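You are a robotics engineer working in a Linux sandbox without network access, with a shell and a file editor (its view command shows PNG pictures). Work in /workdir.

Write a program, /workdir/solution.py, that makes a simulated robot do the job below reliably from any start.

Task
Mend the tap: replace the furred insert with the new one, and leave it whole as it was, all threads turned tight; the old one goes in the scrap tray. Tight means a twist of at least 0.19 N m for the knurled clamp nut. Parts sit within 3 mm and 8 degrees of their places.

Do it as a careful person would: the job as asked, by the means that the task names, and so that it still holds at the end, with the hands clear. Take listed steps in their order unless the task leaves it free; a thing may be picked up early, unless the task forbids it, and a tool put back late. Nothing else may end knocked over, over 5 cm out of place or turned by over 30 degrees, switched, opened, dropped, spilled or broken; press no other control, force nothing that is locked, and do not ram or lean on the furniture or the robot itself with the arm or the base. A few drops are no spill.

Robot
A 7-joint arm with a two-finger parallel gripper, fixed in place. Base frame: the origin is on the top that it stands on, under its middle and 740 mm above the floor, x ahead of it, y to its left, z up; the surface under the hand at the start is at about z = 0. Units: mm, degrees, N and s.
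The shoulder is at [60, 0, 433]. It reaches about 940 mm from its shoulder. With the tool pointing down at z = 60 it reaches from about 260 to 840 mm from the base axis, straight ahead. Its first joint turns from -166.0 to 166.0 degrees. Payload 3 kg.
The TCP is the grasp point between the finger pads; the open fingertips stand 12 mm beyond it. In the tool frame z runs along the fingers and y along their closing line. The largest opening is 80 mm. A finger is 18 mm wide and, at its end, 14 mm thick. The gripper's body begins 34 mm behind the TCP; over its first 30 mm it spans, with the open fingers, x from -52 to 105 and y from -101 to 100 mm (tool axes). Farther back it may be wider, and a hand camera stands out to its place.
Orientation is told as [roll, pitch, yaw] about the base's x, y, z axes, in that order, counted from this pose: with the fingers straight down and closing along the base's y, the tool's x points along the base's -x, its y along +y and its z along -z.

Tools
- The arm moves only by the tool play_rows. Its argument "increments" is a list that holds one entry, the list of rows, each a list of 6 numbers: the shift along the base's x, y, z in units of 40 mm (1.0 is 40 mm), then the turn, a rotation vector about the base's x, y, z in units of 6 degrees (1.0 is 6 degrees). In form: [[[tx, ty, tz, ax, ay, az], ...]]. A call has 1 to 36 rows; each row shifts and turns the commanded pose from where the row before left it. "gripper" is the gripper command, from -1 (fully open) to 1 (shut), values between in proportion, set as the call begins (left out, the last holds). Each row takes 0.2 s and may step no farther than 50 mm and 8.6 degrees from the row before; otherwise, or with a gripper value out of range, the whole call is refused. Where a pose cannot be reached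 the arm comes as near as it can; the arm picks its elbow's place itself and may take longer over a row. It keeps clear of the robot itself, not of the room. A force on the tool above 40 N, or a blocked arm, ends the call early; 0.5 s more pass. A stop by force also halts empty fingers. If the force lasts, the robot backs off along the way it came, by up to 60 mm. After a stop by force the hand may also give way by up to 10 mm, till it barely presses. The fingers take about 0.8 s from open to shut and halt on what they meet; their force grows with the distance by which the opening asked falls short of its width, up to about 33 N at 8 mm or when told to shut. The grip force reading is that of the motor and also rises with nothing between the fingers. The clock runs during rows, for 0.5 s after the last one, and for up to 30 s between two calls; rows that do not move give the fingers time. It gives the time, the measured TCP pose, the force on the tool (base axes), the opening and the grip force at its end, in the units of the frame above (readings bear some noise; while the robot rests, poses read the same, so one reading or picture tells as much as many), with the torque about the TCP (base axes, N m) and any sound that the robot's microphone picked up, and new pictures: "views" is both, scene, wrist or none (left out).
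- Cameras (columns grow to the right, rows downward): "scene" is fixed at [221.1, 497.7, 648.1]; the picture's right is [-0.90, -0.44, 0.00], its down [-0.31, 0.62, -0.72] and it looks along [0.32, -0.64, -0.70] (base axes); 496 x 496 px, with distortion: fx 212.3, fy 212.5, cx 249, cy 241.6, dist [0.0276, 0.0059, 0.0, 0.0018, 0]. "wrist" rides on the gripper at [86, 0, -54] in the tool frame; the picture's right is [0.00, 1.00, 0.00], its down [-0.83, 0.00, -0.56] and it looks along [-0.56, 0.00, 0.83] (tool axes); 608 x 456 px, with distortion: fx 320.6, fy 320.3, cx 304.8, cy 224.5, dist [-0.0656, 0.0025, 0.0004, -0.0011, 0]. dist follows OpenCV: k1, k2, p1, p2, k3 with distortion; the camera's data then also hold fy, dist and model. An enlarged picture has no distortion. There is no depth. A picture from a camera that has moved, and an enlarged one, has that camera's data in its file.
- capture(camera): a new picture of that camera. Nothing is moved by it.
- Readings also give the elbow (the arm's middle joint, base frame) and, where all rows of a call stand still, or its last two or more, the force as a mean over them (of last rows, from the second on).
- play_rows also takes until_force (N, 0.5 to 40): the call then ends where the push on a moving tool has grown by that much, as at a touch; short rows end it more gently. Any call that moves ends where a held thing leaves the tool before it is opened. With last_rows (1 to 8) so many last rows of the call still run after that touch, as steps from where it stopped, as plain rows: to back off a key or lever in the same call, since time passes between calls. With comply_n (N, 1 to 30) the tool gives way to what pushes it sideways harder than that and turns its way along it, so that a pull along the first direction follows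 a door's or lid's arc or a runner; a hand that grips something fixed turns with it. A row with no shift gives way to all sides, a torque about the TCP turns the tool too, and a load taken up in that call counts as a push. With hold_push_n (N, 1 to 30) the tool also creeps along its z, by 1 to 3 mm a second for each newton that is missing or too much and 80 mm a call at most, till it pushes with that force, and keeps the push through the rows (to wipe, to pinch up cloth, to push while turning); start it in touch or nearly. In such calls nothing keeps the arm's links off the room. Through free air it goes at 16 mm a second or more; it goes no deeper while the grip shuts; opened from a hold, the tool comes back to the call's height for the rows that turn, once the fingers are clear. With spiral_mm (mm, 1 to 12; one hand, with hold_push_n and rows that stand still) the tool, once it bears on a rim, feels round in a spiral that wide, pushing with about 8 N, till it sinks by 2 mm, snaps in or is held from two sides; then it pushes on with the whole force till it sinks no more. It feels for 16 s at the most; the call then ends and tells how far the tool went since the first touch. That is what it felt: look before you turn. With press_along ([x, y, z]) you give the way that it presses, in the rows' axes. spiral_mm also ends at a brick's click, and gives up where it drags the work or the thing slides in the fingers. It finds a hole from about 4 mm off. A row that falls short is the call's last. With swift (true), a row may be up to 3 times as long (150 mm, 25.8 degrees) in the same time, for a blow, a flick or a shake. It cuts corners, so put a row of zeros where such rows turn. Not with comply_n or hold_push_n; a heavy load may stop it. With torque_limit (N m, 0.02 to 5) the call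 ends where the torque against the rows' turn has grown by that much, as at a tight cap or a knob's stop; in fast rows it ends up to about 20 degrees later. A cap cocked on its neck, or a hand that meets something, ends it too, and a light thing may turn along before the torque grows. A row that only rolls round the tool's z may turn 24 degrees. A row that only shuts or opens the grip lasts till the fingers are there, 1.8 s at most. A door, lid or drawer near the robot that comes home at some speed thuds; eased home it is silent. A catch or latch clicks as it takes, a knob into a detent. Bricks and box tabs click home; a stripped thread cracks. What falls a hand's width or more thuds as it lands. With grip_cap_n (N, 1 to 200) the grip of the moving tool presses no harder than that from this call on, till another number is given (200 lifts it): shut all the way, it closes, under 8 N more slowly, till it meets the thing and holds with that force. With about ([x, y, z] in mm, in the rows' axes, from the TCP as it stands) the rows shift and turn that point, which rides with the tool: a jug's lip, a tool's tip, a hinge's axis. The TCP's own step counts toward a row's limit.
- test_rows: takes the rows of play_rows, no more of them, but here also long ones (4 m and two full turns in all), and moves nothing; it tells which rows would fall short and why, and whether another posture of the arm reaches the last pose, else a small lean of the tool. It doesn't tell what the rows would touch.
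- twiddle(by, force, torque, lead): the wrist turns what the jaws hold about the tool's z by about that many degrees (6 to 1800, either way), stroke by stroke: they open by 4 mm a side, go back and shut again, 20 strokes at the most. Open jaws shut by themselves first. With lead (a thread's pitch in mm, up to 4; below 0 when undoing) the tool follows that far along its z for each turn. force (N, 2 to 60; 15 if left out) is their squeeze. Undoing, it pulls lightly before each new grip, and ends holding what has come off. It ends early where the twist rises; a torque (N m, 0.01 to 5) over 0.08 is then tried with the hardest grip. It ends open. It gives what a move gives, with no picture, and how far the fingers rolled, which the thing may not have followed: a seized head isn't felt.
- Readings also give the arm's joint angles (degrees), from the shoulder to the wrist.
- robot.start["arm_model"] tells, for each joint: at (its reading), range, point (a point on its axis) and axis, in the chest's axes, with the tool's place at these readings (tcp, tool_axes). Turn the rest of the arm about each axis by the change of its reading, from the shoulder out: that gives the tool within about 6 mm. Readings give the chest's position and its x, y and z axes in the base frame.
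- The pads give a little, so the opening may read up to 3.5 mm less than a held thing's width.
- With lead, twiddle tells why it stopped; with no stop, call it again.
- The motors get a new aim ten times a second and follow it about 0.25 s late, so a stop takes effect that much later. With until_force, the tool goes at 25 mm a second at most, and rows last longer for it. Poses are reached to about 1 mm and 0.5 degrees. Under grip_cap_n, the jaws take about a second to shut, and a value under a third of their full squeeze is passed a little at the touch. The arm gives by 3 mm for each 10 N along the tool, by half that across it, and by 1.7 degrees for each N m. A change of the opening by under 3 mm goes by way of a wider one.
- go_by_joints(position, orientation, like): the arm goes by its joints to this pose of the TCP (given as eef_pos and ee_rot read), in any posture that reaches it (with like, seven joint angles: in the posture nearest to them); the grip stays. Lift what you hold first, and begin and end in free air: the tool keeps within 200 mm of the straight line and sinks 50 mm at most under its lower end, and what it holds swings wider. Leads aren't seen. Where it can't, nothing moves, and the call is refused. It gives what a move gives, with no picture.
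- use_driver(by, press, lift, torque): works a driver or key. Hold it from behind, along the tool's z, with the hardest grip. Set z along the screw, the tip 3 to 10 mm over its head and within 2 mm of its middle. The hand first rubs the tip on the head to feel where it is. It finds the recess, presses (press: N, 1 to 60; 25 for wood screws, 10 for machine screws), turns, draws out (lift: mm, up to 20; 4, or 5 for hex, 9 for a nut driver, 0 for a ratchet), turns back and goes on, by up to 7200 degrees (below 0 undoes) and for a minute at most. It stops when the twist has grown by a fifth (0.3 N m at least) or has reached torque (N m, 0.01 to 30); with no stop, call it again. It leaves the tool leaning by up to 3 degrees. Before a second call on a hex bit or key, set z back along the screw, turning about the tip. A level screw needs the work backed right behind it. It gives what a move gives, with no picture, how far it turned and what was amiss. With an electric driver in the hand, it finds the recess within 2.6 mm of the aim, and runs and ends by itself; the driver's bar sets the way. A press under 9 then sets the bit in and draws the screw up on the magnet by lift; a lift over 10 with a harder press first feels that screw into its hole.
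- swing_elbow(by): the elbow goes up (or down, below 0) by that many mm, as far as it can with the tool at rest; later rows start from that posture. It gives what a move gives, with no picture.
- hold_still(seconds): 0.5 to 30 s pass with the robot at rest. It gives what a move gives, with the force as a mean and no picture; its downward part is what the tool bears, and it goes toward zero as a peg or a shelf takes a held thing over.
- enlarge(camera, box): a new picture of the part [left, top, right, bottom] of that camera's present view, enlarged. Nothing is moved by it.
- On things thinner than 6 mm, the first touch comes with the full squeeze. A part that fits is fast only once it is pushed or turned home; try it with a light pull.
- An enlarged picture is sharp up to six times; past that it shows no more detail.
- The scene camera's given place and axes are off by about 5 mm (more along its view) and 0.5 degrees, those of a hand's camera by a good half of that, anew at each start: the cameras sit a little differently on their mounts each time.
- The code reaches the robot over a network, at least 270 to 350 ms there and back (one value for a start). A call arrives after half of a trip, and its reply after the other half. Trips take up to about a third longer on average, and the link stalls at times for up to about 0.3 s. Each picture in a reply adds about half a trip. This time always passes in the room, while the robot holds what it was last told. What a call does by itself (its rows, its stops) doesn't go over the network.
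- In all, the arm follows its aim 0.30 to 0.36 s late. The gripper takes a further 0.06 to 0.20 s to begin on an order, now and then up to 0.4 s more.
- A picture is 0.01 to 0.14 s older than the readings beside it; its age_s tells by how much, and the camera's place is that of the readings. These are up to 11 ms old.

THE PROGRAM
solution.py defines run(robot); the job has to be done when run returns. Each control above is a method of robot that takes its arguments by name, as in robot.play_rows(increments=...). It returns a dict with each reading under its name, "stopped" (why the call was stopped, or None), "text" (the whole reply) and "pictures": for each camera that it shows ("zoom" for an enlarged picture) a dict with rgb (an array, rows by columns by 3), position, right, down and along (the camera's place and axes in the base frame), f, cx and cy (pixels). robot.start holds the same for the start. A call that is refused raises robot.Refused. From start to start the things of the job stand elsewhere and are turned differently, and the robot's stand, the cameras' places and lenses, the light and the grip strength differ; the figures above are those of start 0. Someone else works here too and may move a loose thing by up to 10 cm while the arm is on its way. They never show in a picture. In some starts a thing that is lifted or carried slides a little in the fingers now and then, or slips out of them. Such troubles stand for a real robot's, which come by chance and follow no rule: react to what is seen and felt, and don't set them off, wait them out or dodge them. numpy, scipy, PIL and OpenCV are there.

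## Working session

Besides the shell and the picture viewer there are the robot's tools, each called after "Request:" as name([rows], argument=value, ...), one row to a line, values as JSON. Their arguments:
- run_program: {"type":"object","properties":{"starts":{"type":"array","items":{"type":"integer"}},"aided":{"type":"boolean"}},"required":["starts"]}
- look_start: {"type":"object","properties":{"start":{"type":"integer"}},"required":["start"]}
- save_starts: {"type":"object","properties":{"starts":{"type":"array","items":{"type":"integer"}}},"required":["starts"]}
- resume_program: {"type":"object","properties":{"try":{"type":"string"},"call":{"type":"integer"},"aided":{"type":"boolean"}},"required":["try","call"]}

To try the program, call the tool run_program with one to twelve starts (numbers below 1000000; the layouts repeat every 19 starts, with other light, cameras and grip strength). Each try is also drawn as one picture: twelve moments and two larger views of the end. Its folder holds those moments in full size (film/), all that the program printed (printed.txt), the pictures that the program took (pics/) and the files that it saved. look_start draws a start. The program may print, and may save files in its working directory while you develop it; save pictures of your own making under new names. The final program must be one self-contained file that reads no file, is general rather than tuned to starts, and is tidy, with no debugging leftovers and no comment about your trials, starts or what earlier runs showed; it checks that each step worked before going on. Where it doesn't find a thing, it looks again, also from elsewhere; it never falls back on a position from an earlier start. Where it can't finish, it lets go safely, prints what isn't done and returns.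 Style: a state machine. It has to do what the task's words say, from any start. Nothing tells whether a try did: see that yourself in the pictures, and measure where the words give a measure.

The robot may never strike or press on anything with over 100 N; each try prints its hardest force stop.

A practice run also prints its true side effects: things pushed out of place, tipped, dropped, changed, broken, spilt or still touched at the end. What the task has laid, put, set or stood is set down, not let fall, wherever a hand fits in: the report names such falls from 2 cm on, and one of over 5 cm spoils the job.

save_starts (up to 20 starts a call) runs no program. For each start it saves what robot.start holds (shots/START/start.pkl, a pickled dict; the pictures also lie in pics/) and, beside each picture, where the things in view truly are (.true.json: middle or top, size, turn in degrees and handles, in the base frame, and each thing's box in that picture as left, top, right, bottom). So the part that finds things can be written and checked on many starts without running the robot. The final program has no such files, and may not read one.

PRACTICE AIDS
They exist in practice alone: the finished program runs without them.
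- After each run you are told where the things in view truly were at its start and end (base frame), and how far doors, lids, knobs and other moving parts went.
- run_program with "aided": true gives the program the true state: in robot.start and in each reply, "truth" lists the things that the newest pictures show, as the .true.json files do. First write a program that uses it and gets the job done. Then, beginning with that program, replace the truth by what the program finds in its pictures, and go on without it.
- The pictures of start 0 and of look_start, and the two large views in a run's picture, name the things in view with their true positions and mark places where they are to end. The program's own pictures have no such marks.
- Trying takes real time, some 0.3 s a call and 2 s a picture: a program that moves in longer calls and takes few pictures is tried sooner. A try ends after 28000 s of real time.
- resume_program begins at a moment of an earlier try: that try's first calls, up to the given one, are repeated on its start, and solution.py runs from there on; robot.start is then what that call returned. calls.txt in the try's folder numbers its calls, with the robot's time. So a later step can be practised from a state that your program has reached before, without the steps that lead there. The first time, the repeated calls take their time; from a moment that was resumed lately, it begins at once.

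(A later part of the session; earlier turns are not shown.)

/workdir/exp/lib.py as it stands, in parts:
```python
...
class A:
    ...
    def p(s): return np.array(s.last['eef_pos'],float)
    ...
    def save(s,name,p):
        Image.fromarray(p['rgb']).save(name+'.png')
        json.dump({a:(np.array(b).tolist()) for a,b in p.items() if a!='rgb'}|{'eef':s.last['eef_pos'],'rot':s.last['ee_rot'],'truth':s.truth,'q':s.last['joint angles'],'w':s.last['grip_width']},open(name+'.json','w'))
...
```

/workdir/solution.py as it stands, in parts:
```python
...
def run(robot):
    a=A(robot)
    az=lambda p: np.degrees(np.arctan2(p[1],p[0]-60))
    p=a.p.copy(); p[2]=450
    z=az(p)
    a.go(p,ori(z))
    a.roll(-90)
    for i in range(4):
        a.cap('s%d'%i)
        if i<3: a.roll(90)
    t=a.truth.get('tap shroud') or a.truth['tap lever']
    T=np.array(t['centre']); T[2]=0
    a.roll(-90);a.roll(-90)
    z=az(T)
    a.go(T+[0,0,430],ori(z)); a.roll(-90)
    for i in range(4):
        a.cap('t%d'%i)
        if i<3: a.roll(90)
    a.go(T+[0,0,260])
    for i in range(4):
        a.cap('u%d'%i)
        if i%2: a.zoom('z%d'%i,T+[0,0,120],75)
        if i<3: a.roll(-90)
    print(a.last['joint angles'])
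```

```bash
cd /workdir; cat > dev.py <<'E'
import json,glob,numpy as np,cv2
from PIL import Image
def load(f):
    f=f[:-4] if f.endswith('.png') else f
    d=json.load(open(f+'.json')); d['rgb']=np.array(Image.open(f+'.png').convert('RGB'))
    for k in('position','right','down','along','dist'):
        if k in d: d[k]=np.array(d[k],float)
    return d
def sdir(s): return glob.glob(f'runs/01[78]_start{s}')[0]
def proj(p,X):
    v=(X-p['position'])@np.array([p['right'],p['down'],p['along']]).T
    z=np.maximum(v[...,2],1e-3); x=v[...,0]/z;y=v[...,1]/z
    if 'dist' in p:
        k1,k2,p1,p2,k3=p['dist']; r=np.minimum(x*x+y*y,3); g=1+k1*r+k2*r*r
        x,y=x*g+2*p1*x*y+p2*(r+2*x*x),y*g+p1*(r+2*y*y)+2*p2*x*y
    return np.stack([p['cx']+p['f']*x,p['cy']+p.get('fy',p['f'])*y],-1)
def rect(p,c,half,res,z,yaw=0):
    g=np.arange(-half,half+res/2,res); X,Y=np.meshgrid(g,-g); a=np.radians(yaw)
    P=np.stack([c[0]+X*np.cos(a)-Y*np.sin(a),c[1]+X*np.sin(a)+Y*np.cos(a),np.full(X.shape,z)],-1)
    uv=proj(p,P).astype(np.float32)
    return cv2.remap(p['rgb'],uv[...,0],uv[...,1],cv2.INTER_LINEAR)
def grid(ims,cols,name='pics/m.png'):
    h=max(i.shape[0] for i in ims);w=max(i.shape[1] for i in ims)
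    M=np.zeros((h*((len(ims)+cols-1)//cols),w*cols,3),np.uint8)
    for k,i in enumerate(ims):
        if i.ndim==2: i=np.dstack([i]*3)
        M[k//cols*h:k//cols*h+i.shape[0],k%cols*w:k%cols*w+i.shape[1]]=i
    Image.fromarray(M).save(name)
E
python3 - <<'E'
from dev import *
ims=[]
for s in range(19):
    ps=[load(sdir(s)+f'/t{i}') for i in range(4)]
    t=ps[3]['truth']['tap shroud']
    R=[rect(p,t['centre'],600,3,0,t['yaw']) for p in ps]
    g=np.arange(-600,601.5,3);X,Y=np.meshgrid(g,-g);a=np.radians(t['yaw'])
    D=np.stack([X*np.cos(a)-Y*np.sin(a),X*np.sin(a)+Y*np.cos(a)],-1)
    k=np.argmax([D@p['along'][:2] for p in ps],0)
    im=np.choose(k[...,None],R).astype(np.uint8).copy(); cv2.putText(im,str(s),(5,20),0,.7,(255,0,0),2)
    ims.append(im)
grid(ims,5)
E
```

```text
(no output)
```

View /workdir/pics/m.png

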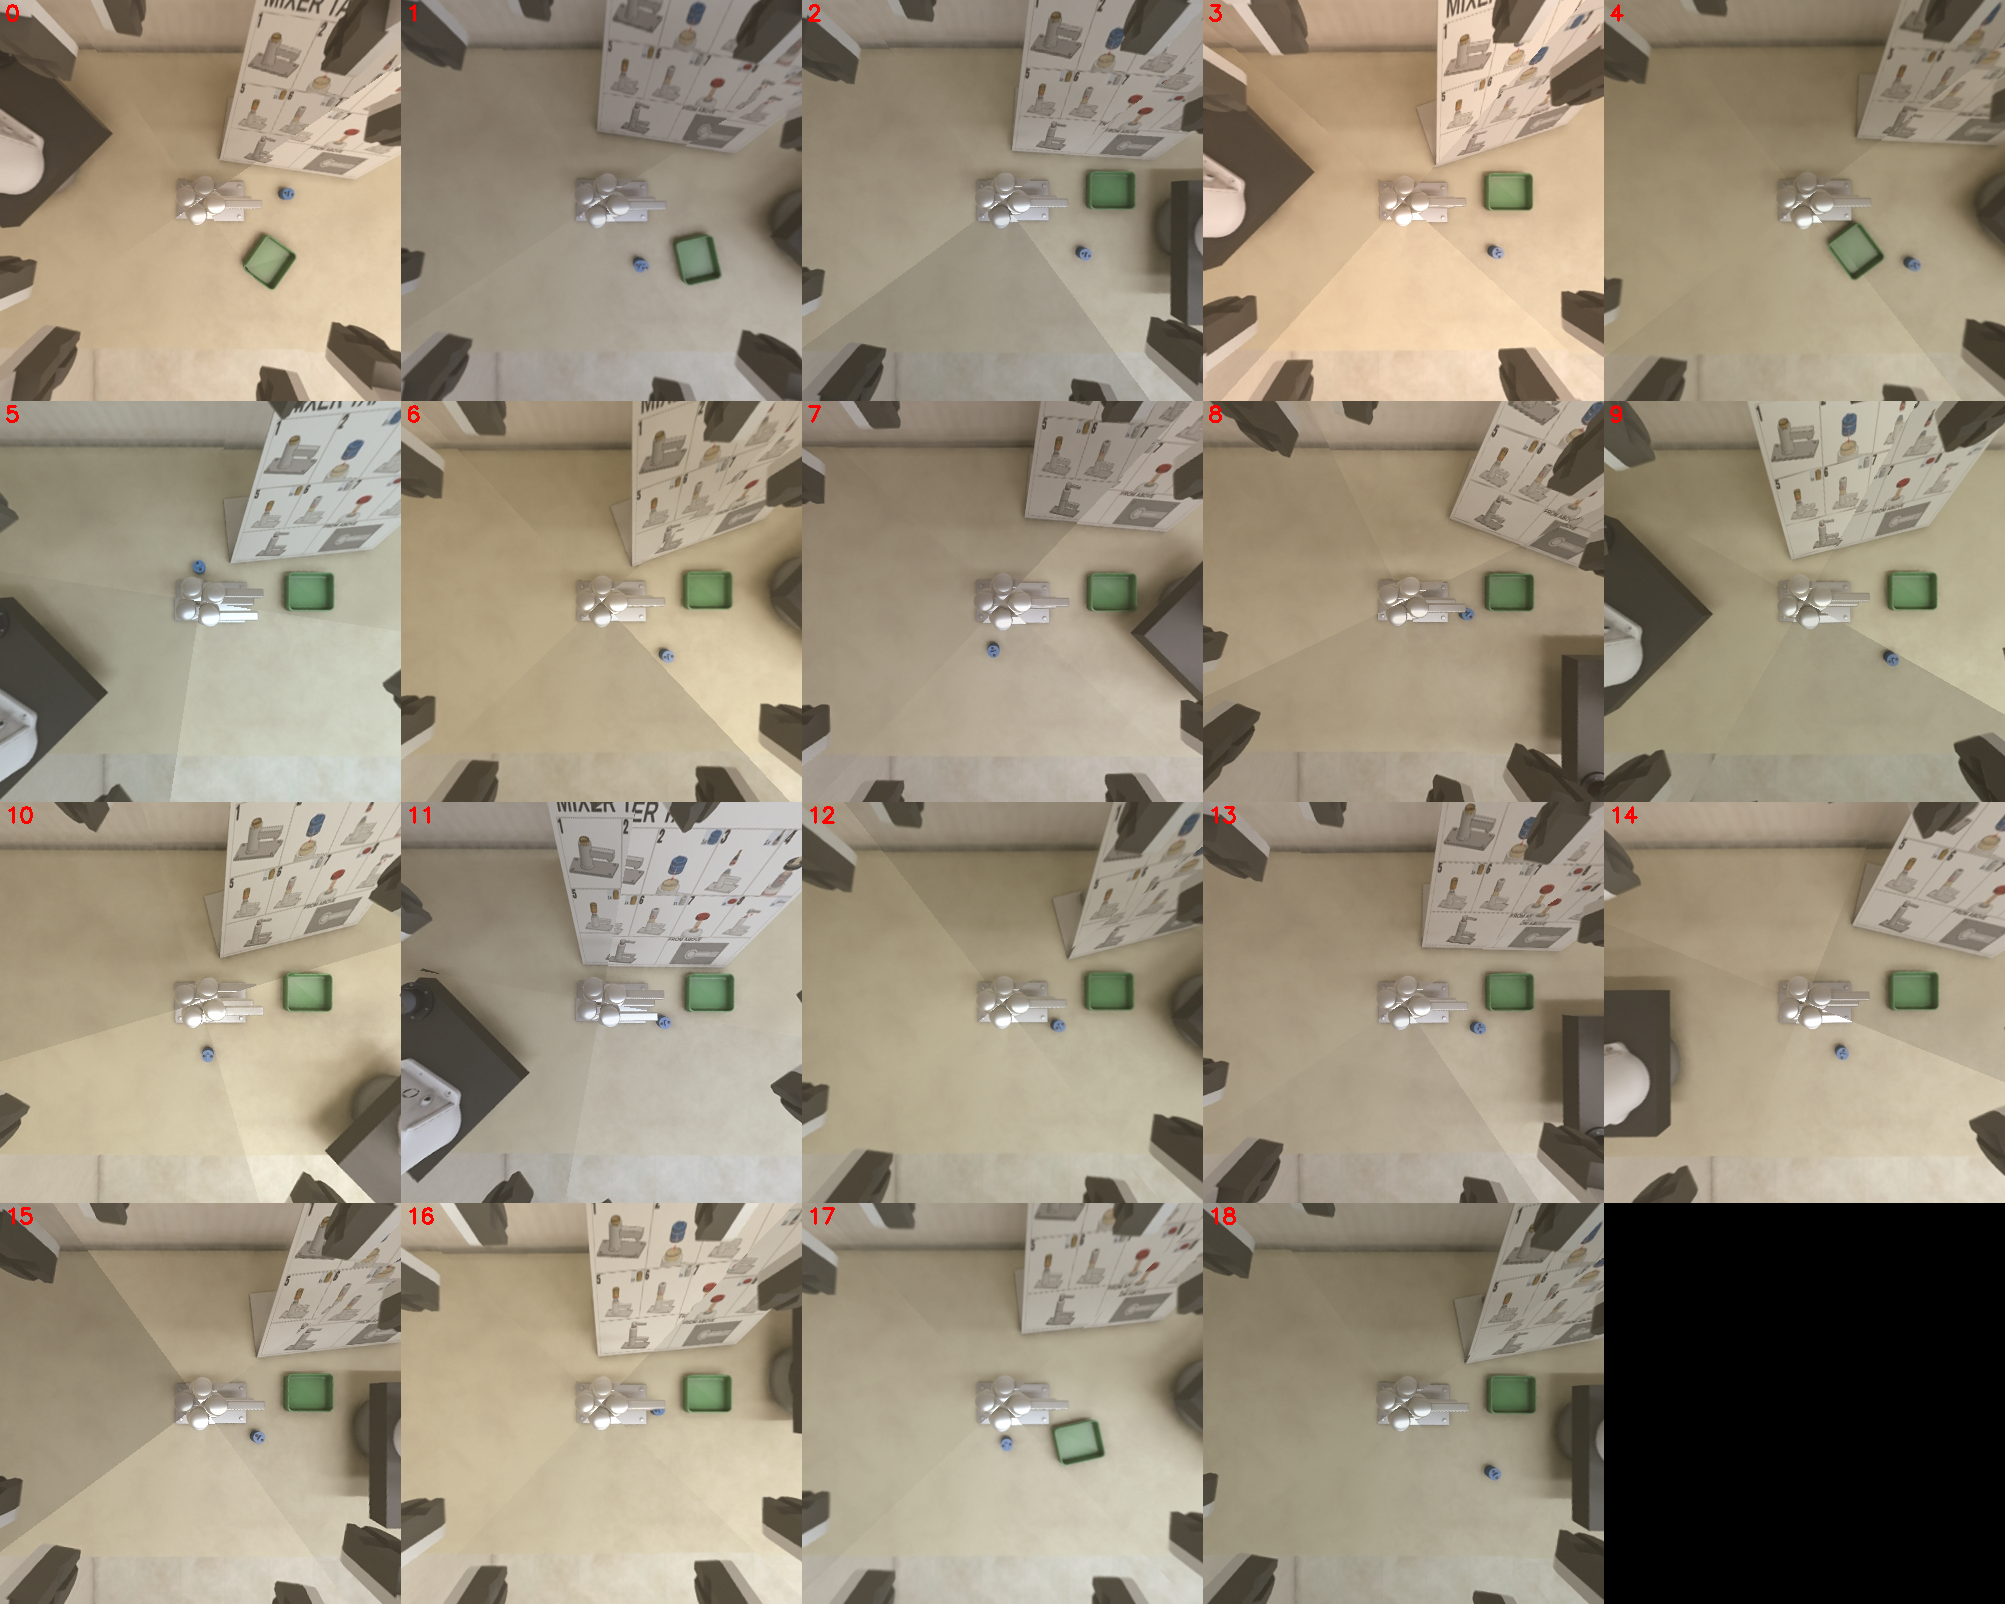

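```bash
cd /workdir; python3 - <<'E'
from dev import *
ims=[]
s=8
for i,z in((0,8),(2,8),(1,66),(3,66),(1,190),(3,190)):
    p=load(sdir(s)+f'/u{i}'); t=p['truth']['tap shroud']; a=np.radians(t['yaw'])
    c=np.array(t['centre'][:2])+30*np.array([np.cos(a),np.sin(a)])
    im=rect(p,c,120,.4,z,t['yaw']).copy()
    for v in range(-80,150,20):
        u=int((v+90)/.4); cv2.line(im,(u,0),(u,12),(255,0,0)); cv2.putText(im,str(v),(u-10,25),0,.35,(255,0,0)); 
        for w in range(-100,101,20): cv2.circle(im,(u,int((120-w)/.4)),1,(255,0,0) if v and w else (0,0,255),-1)
    cv2.putText(im,f'u{i} z={z}',(5,590),0,.6,(0,0,255)); ims.append(im)
grid(ims,3)
E
```

```text
(no output)
```

View /workdir/pics/m.png

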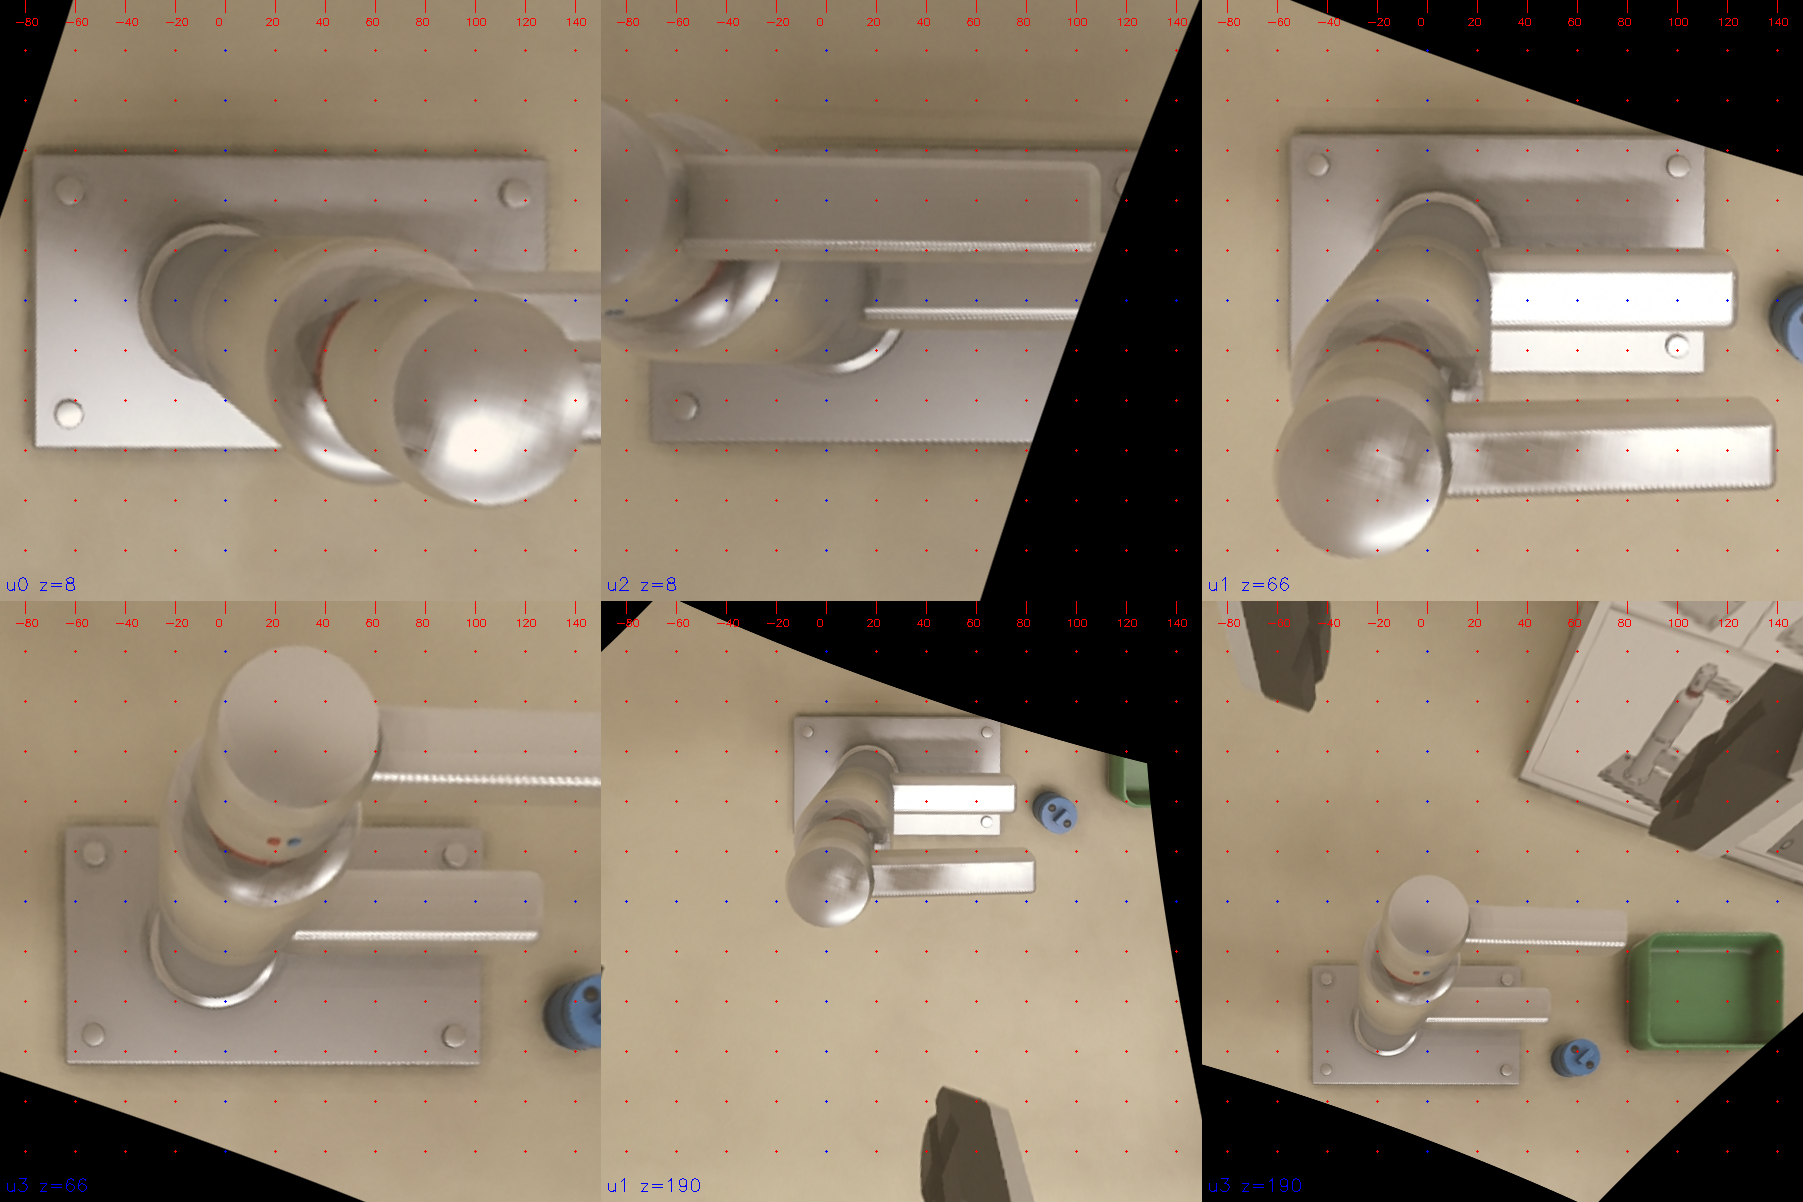

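```bash
cd /workdir && ls && cat exp/lib.py && cat dev.py && cat mk.sh mont.py && ls runs
```

```text
dev.py
exp
lst.py
mk.sh
mont.py
pics
runs
shots
solution.py
start0
import numpy as np, json, math
from PIL import Image
from scipy.spatial.transform import Rotation as Rot
R0=np.diag([-1.,1,-1])
def ori(yaw,pitch=0,roll=0):
    return Rot.from_euler('xyz',[roll,pitch,yaw],degrees=True).as_matrix()@R0
class A:
    def __init__(s,robot):
        s.r=robot; s.last=robot.start; s.truth={}; s.n=0; s.upd(robot.start); s.sync()
    def sync(s): s.cp=s.p; s.cR=s.R
    def upd(s,r):
        if 'eef_pos' in r: s.last=r
        for t in (r.get('truth') or []):
            if isinstance(t,dict): s.truth[t['name']]=t
        return r
    @property
    def p(s): return np.array(s.last['eef_pos'],float)
    @property
    def R(s):
        a=s.last['ee_rot']; return ori(a[2],a[1],a[0])
    @property
    def yaw(s): return s.last['ee_rot'][2]
    def log(s,tag,r):
        extra=[l for l in r['text'].split('\n') if not l.startswith('joints allow') and l.split(':')[0] not in('time','eef_pos','ee_rot','contact_force','moment','grip_width','finger_force','joint angles','elbow','chest position','chest axes')]
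        print(tag,'t',r.get('time'),'p',r.get('eef_pos'),'r',r.get('ee_rot'),'F',r.get('contact_force'),'M',r.get('moment'),'w',r.get('grip_width'),'ff',r.get('finger_force'),'j7',r.get('joint angles',[0])[-1],'STOP' if r.get('stopped') else '',[e[:150] for e in extra])
    def rows(s,rows,tag='rows',**k):
        r=s.upd(s.r.play_rows(increments=[[list(map(float,x)) for x in rows]],**k)); s.log(tag,r)
        for x in rows:
            s.cp=s.cp+40*np.array(x[:3]); s.cR=Rot.from_rotvec(6*np.array(x[3:],float),degrees=True).as_matrix()@s.cR
        if r['stopped'] or any(q in k for q in('hold_push_n','comply_n')): s.sync()
        return r
    def tr(s,*names):
        s.truth={}
        s.cap('tmp%d'%s.n); s.n+=1
        for n,t in s.truth.items():
            if n not in('leaflet','scrap tray') and (not names or any(q in n for q in names)): print('   T',n,t.get('centre'),t['size'],t['yaw'],t.get('tilt'),t.get('foot_top_z'))
    def go(s,p=None,R=None,step=40,tag='go',tail=0,**k):
        p=s.cp if p is None else np.array(p,float); R=s.cR if R is None else R
        d=p-s.cp; w=Rot.from_matrix(R@s.cR.T).as_rotvec(degrees=True)
        n=max(1,int(np.ceil(max(np.linalg.norm(d)/step,np.linalg.norm(w)/8))))
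        row=np.r_[d/n/40,w/n/6]
        while n>0:
            m=min(n,36-tail); n-=m
            r=s.rows([row]*m+[np.zeros(6)]*(tail if n==0 else 0),tag,**k)
            if r['stopped']: break
        return r
    def by(s,d,step=40,tag='by',tail=0,**k):
        d=np.array(d,float); n=max(1,int(np.ceil(np.linalg.norm(d)/step)))
        return s.rows([np.r_[d/n/40,0,0,0]]*n+[np.zeros(6)]*tail,tag,**k)
    def grip(s,w,**k):
        return s.rows([np.zeros(6)],'grip',gripper=float(np.clip(1-w/40,-1,1)),**k)
    def save(s,name,p):
        Image.fromarray(p['rgb']).save(name+'.png')
        json.dump({a:(np.array(b).tolist()) for a,b in p.items() if a!='rgb'}|{'eef':s.last['eef_pos'],'rot':s.last['ee_rot'],'truth':s.truth,'q':s.last['joint angles'],'w':s.last['grip_width']},open(name+'.json','w'))
    def cap(s,name,cam='wrist'):
        r=s.upd(s.r.capture(camera=cam)); s.save(name,r['pictures'][cam]); return r['pictures'][cam]
    def zoom(s,name,pt,half):
        R=s.R; C=s.p+R@np.array([86,0,-54.]); v=R.T@(np.array(pt,float)-C)
        z=v@[-.563,0,.826]; u=304.8+320.6*v[1]/z; w=224.5+320.6*(v@[-.826,0,-.563])/z
        h=max(38,320.6*half/z)
        box=[int(np.clip(x,0,m)) for x,m in zip([u-h*4/3,w-h,u+h*4/3,w+h],[608,456,608,456])]
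        r=s.upd(s.r.enlarge(camera='wrist',box=box)); s.save(name,r['pictures']['zoom']); return r['pictures']['zoom']
    def view(s,pt,yaw,dist,elev):
        R=ori(yaw,(elev-55.7)); al=R@np.array([-.563,0,.826])
        C=np.array(pt,float)-al*dist
        return s.go(C-R@np.array([86,0,-54.]),R)
    def fine(s,p,R=None,tol=.3):
        p=np.array(p,float); s.go(p,R,step=30)
        for i in range(4):
            e=p-s.p
            if np.linalg.norm(e)<tol: break
            s.by(e,tag='  fix')
    def park(s,P,z,w=70):
        s.go([s.cp[0],s.cp[1],265]); s.go([P[0],P[1],265]); s.go([P[0],P[1],z+12]);
        s.by([0,0,-25],step=2,until_force=4)
        s.grip(w); s.by([0,0,60]); s.tr(); s.go([P[0],P[1],265])
    def roll(s,deg,dz=0,rate=20,**k):
        n=int(np.ceil(abs(deg)/rate))
        return s.rows([[0,0,dz/n/40,0,0,deg/n/6]]*n,'roll',**k)
    def fetch(s,P,z,yaw,w=70):
        s.go([s.cp[0],s.cp[1],265]); s.go([P[0],P[1],265],ori(yaw),gripper=1-w/40); s.go([P[0],P[1],z+50]); s.fine([P[0],P[1],z]); s.grip(0); s.by([0,0,20],step=5); s.go([P[0],P[1],265])
import json,glob,numpy as np,cv2
from PIL import Image
def load(f):
    f=f[:-4] if f.endswith('.png') else f
    d=json.load(open(f+'.json')); d['rgb']=np.array(Image.open(f+'.png').convert('RGB'))
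    for k in('position','right','down','along','dist'):
        if k in d: d[k]=np.array(d[k],float)
    return d
def sdir(s): return glob.glob(f'runs/01[78]_start{s}')[0]
def proj(p,X):
    v=(X-p['position'])@np.array([p['right'],p['down'],p['along']]).T
    z=np.maximum(v[...,2],1e-3); x=v[...,0]/z;y=v[...,1]/z
    if 'dist' in p:
        k1,k2,p1,p2,k3=p['dist']; r=np.minimum(x*x+y*y,3); g=1+k1*r+k2*r*r
        x,y=x*g+2*p1*x*y+p2*(r+2*x*x),y*g+p1*(r+2*y*y)+2*p2*x*y
    return np.stack([p['cx']+p['f']*x,p['cy']+p.get('fy',p['f'])*y],-1)
def rect(p,c,half,res,z,yaw=0):
    g=np.arange(-half,half+res/2,res); X,Y=np.meshgrid(g,-g); a=np.radians(yaw)
    P=np.stack([c[0]+X*np.cos(a)-Y*np.sin(a),c[1]+X*np.sin(a)+Y*np.cos(a),np.full(X.shape,z)],-1)
    uv=proj(p,P).astype(np.float32)
    return cv2.remap(p['rgb'],uv[...,0],uv[...,1],cv2.INTER_LINEAR)
def grid(ims,cols,name='pics/m.png'):
    h=max(i.shape[0] for i in ims);w=max(i.shape[1] for i in ims)
    M=np.zeros((h*((len(ims)+cols-1)//cols),w*cols,3),np.uint8)
    for k,i in enumerate(ims):
        if i.ndim==2: i=np.dstack([i]*3)
        M[k//cols*h:k//cols*h+i.shape[0],k%cols*w:k%cols*w+i.shape[1]]=i
    Image.fromarray(M).save(name)
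#!/bin/bash
cat exp/lib.py - > solution.py
import sys
from PIL import Image, ImageDraw
cols=int(sys.argv[1]); fs=sys.argv[2:]
W,H=608,456
M=Image.new('RGB',(W*cols,H*((len(fs)+cols-1)//cols)))
for i,f in enumerate(fs):
    im=Image.open(f).convert('RGB'); im.thumbnail((W,H)); ImageDraw.Draw(im).text((4,4),f.split('/')[-1],fill=(255,0,0)); M.paste(im,((i%cols)*W,(i//cols)*H))
M.save('pics/m.png')
002_start1
003_start13
004_start2
005_start2
006_start2
007_start2
008_start2
009_start2
010_start2
011_start2
012_start2
013_start2
014_start2
015_start2
016_start2
017_start0
017_start1
017_start2
017_start3
017_start4
017_start5
017_start6
017_start7
017_start8
017_start9
018_start10
018_start11
018_start12
018_start13
018_start14
018_start15
018_start16
018_start17
018_start18
```

View /workdir/start0/pics/000_scene.png

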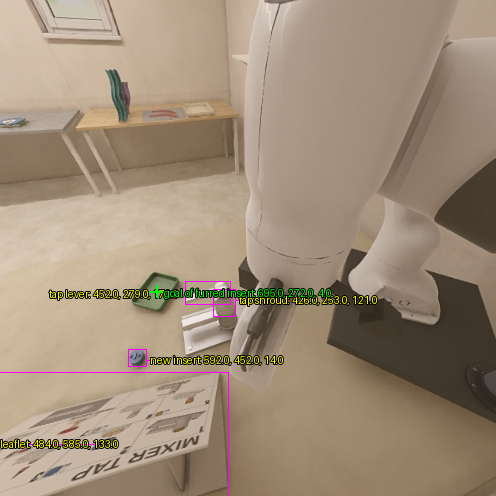

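View /workdir/start0/pics/000_wrist.png

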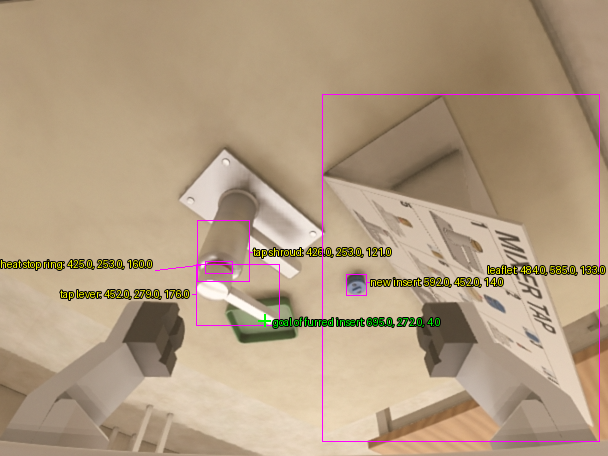

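```bash
cd /workdir && cat solution.py | tail -40 && ls runs/017_start3 && python mont.py 3 runs/017_start3/{s0,s1,s2,t0,t1,t2,u0,u1,u2}.png && cat runs/017_start3/u0.json | head -c 2500
```

```text
        return s.go(C-R@np.array([86,0,-54.]),R)
    def fine(s,p,R=None,tol=.3):
        p=np.array(p,float); s.go(p,R,step=30)
        for i in range(4):
            e=p-s.p
            if np.linalg.norm(e)<tol: break
            s.by(e,tag='  fix')
    def park(s,P,z,w=70):
        s.go([s.cp[0],s.cp[1],265]); s.go([P[0],P[1],265]); s.go([P[0],P[1],z+12]);
        s.by([0,0,-25],step=2,until_force=4)
        s.grip(w); s.by([0,0,60]); s.tr(); s.go([P[0],P[1],265])
    def roll(s,deg,dz=0,rate=20,**k):
        n=int(np.ceil(abs(deg)/rate))
        return s.rows([[0,0,dz/n/40,0,0,deg/n/6]]*n,'roll',**k)
    def fetch(s,P,z,yaw,w=70):
        s.go([s.cp[0],s.cp[1],265]); s.go([P[0],P[1],265],ori(yaw),gripper=1-w/40); s.go([P[0],P[1],z+50]); s.fine([P[0],P[1],z]); s.grip(0); s.by([0,0,20],step=5); s.go([P[0],P[1],265])
def run(robot):
    a=A(robot)
    az=lambda p: np.degrees(np.arctan2(p[1],p[0]-60))
    p=a.p.copy(); p[2]=450
    z=az(p)
    a.go(p,ori(z))
    a.roll(-90)
    for i in range(4):
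        a.cap('s%d'%i)
        if i<3: a.roll(90)
    t=a.truth.get('tap shroud') or a.truth['tap lever']
    T=np.array(t['centre']); T[2]=0
    a.roll(-90);a.roll(-90)
    z=az(T)
    a.go(T+[0,0,430],ori(z)); a.roll(-90)
    for i in range(4):
        a.cap('t%d'%i)
        if i<3: a.roll(90)
    a.go(T+[0,0,260])
    for i in range(4):
        a.cap('u%d'%i)
        if i%2: a.zoom('z%d'%i,T+[0,0,120],75)
        if i<3: a.roll(-90)
    print(a.last['joint angles'])
calls.txt
film
film.png
pics
printed.txt
s0.json
s0.png
s1.json
s1.png
s2.json
s2.png
s3.json
s3.png
solution.py
t0.json
t0.png
t1.json
t1.png
t2.json
t2.png
t3.json
t3.png
u0.json
u0.png
u1.json
u1.png
u2.json
u2.png
u3.json
u3.png
z1.json
z1.png
z3.json
z3.png
{"position": [412.2, 385.5, 314.2], "right": [0.7382, -0.6745, 0.0034], "down": [-0.5603, -0.6104, 0.5598], "along": [-0.3755, -0.4152, -0.8286], "f": 320.6, "cx": 304.8, "cy": 224.5, "fy": 320.3, "dist": [-0.0656, 0.0025, 0.0004, -0.0011, 0.0], "model": "radial", "age_s": 0.021, "eef": [354.7, 322.0, 260.8], "rot": [0.1, 0.1, -132.4], "truth": {"new insert": {"name": "new insert", "centre": [653.0, 414.0, 14.0], "size": [35.0, 35.0, 28.0], "yaw": 62.0, "tilt": 0, "foot_top_z": [0.0, 28.0]}, "tap shroud": {"name": "tap shroud", "centre": [355.0, 324.0, 121.0], "size": [56.0, 56.0, 66.0], "yaw": 45.0, "tilt": 0, "foot_top_z": [88.0, 154.0]}, "tap lever": {"name": "tap lever", "centre": [381.0, 350.0, 176.0], "size": [111.0, 38.0, 26.0], "yaw": 45.0, "tilt": 3, "foot_top_z": [160.0, 191.0]}, "scrap tray": {"name": "scrap tray", "centre": [553.0, 564.0, 13.0], "size": [130.0, 110.0, 25.0], "yaw": 45.0, "tilt": 0, "foot_top_z": [0.0, 25.0]}, "heat stop ring": {"name": "heat stop ring", "centre": [355.0, 324.0, 160.0], "size": [33.0, 33.0, 8.0], "yaw":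 45.0, "tilt": 2, "foot_top_z": [156.0, 165.0]}, "leaflet": {"name": "leaflet", "centre": [357.0, 695.0, 133.0], "size": [420.0, 193.0, 265.0], "yaw": 63.0, "tilt": 0, "foot_top_z": [0.0, 265.0]}}, "q": [59.5, -1.2, -12.0, 149.5, -0.7, 31.6, -179.5], "w": 80.0}
```

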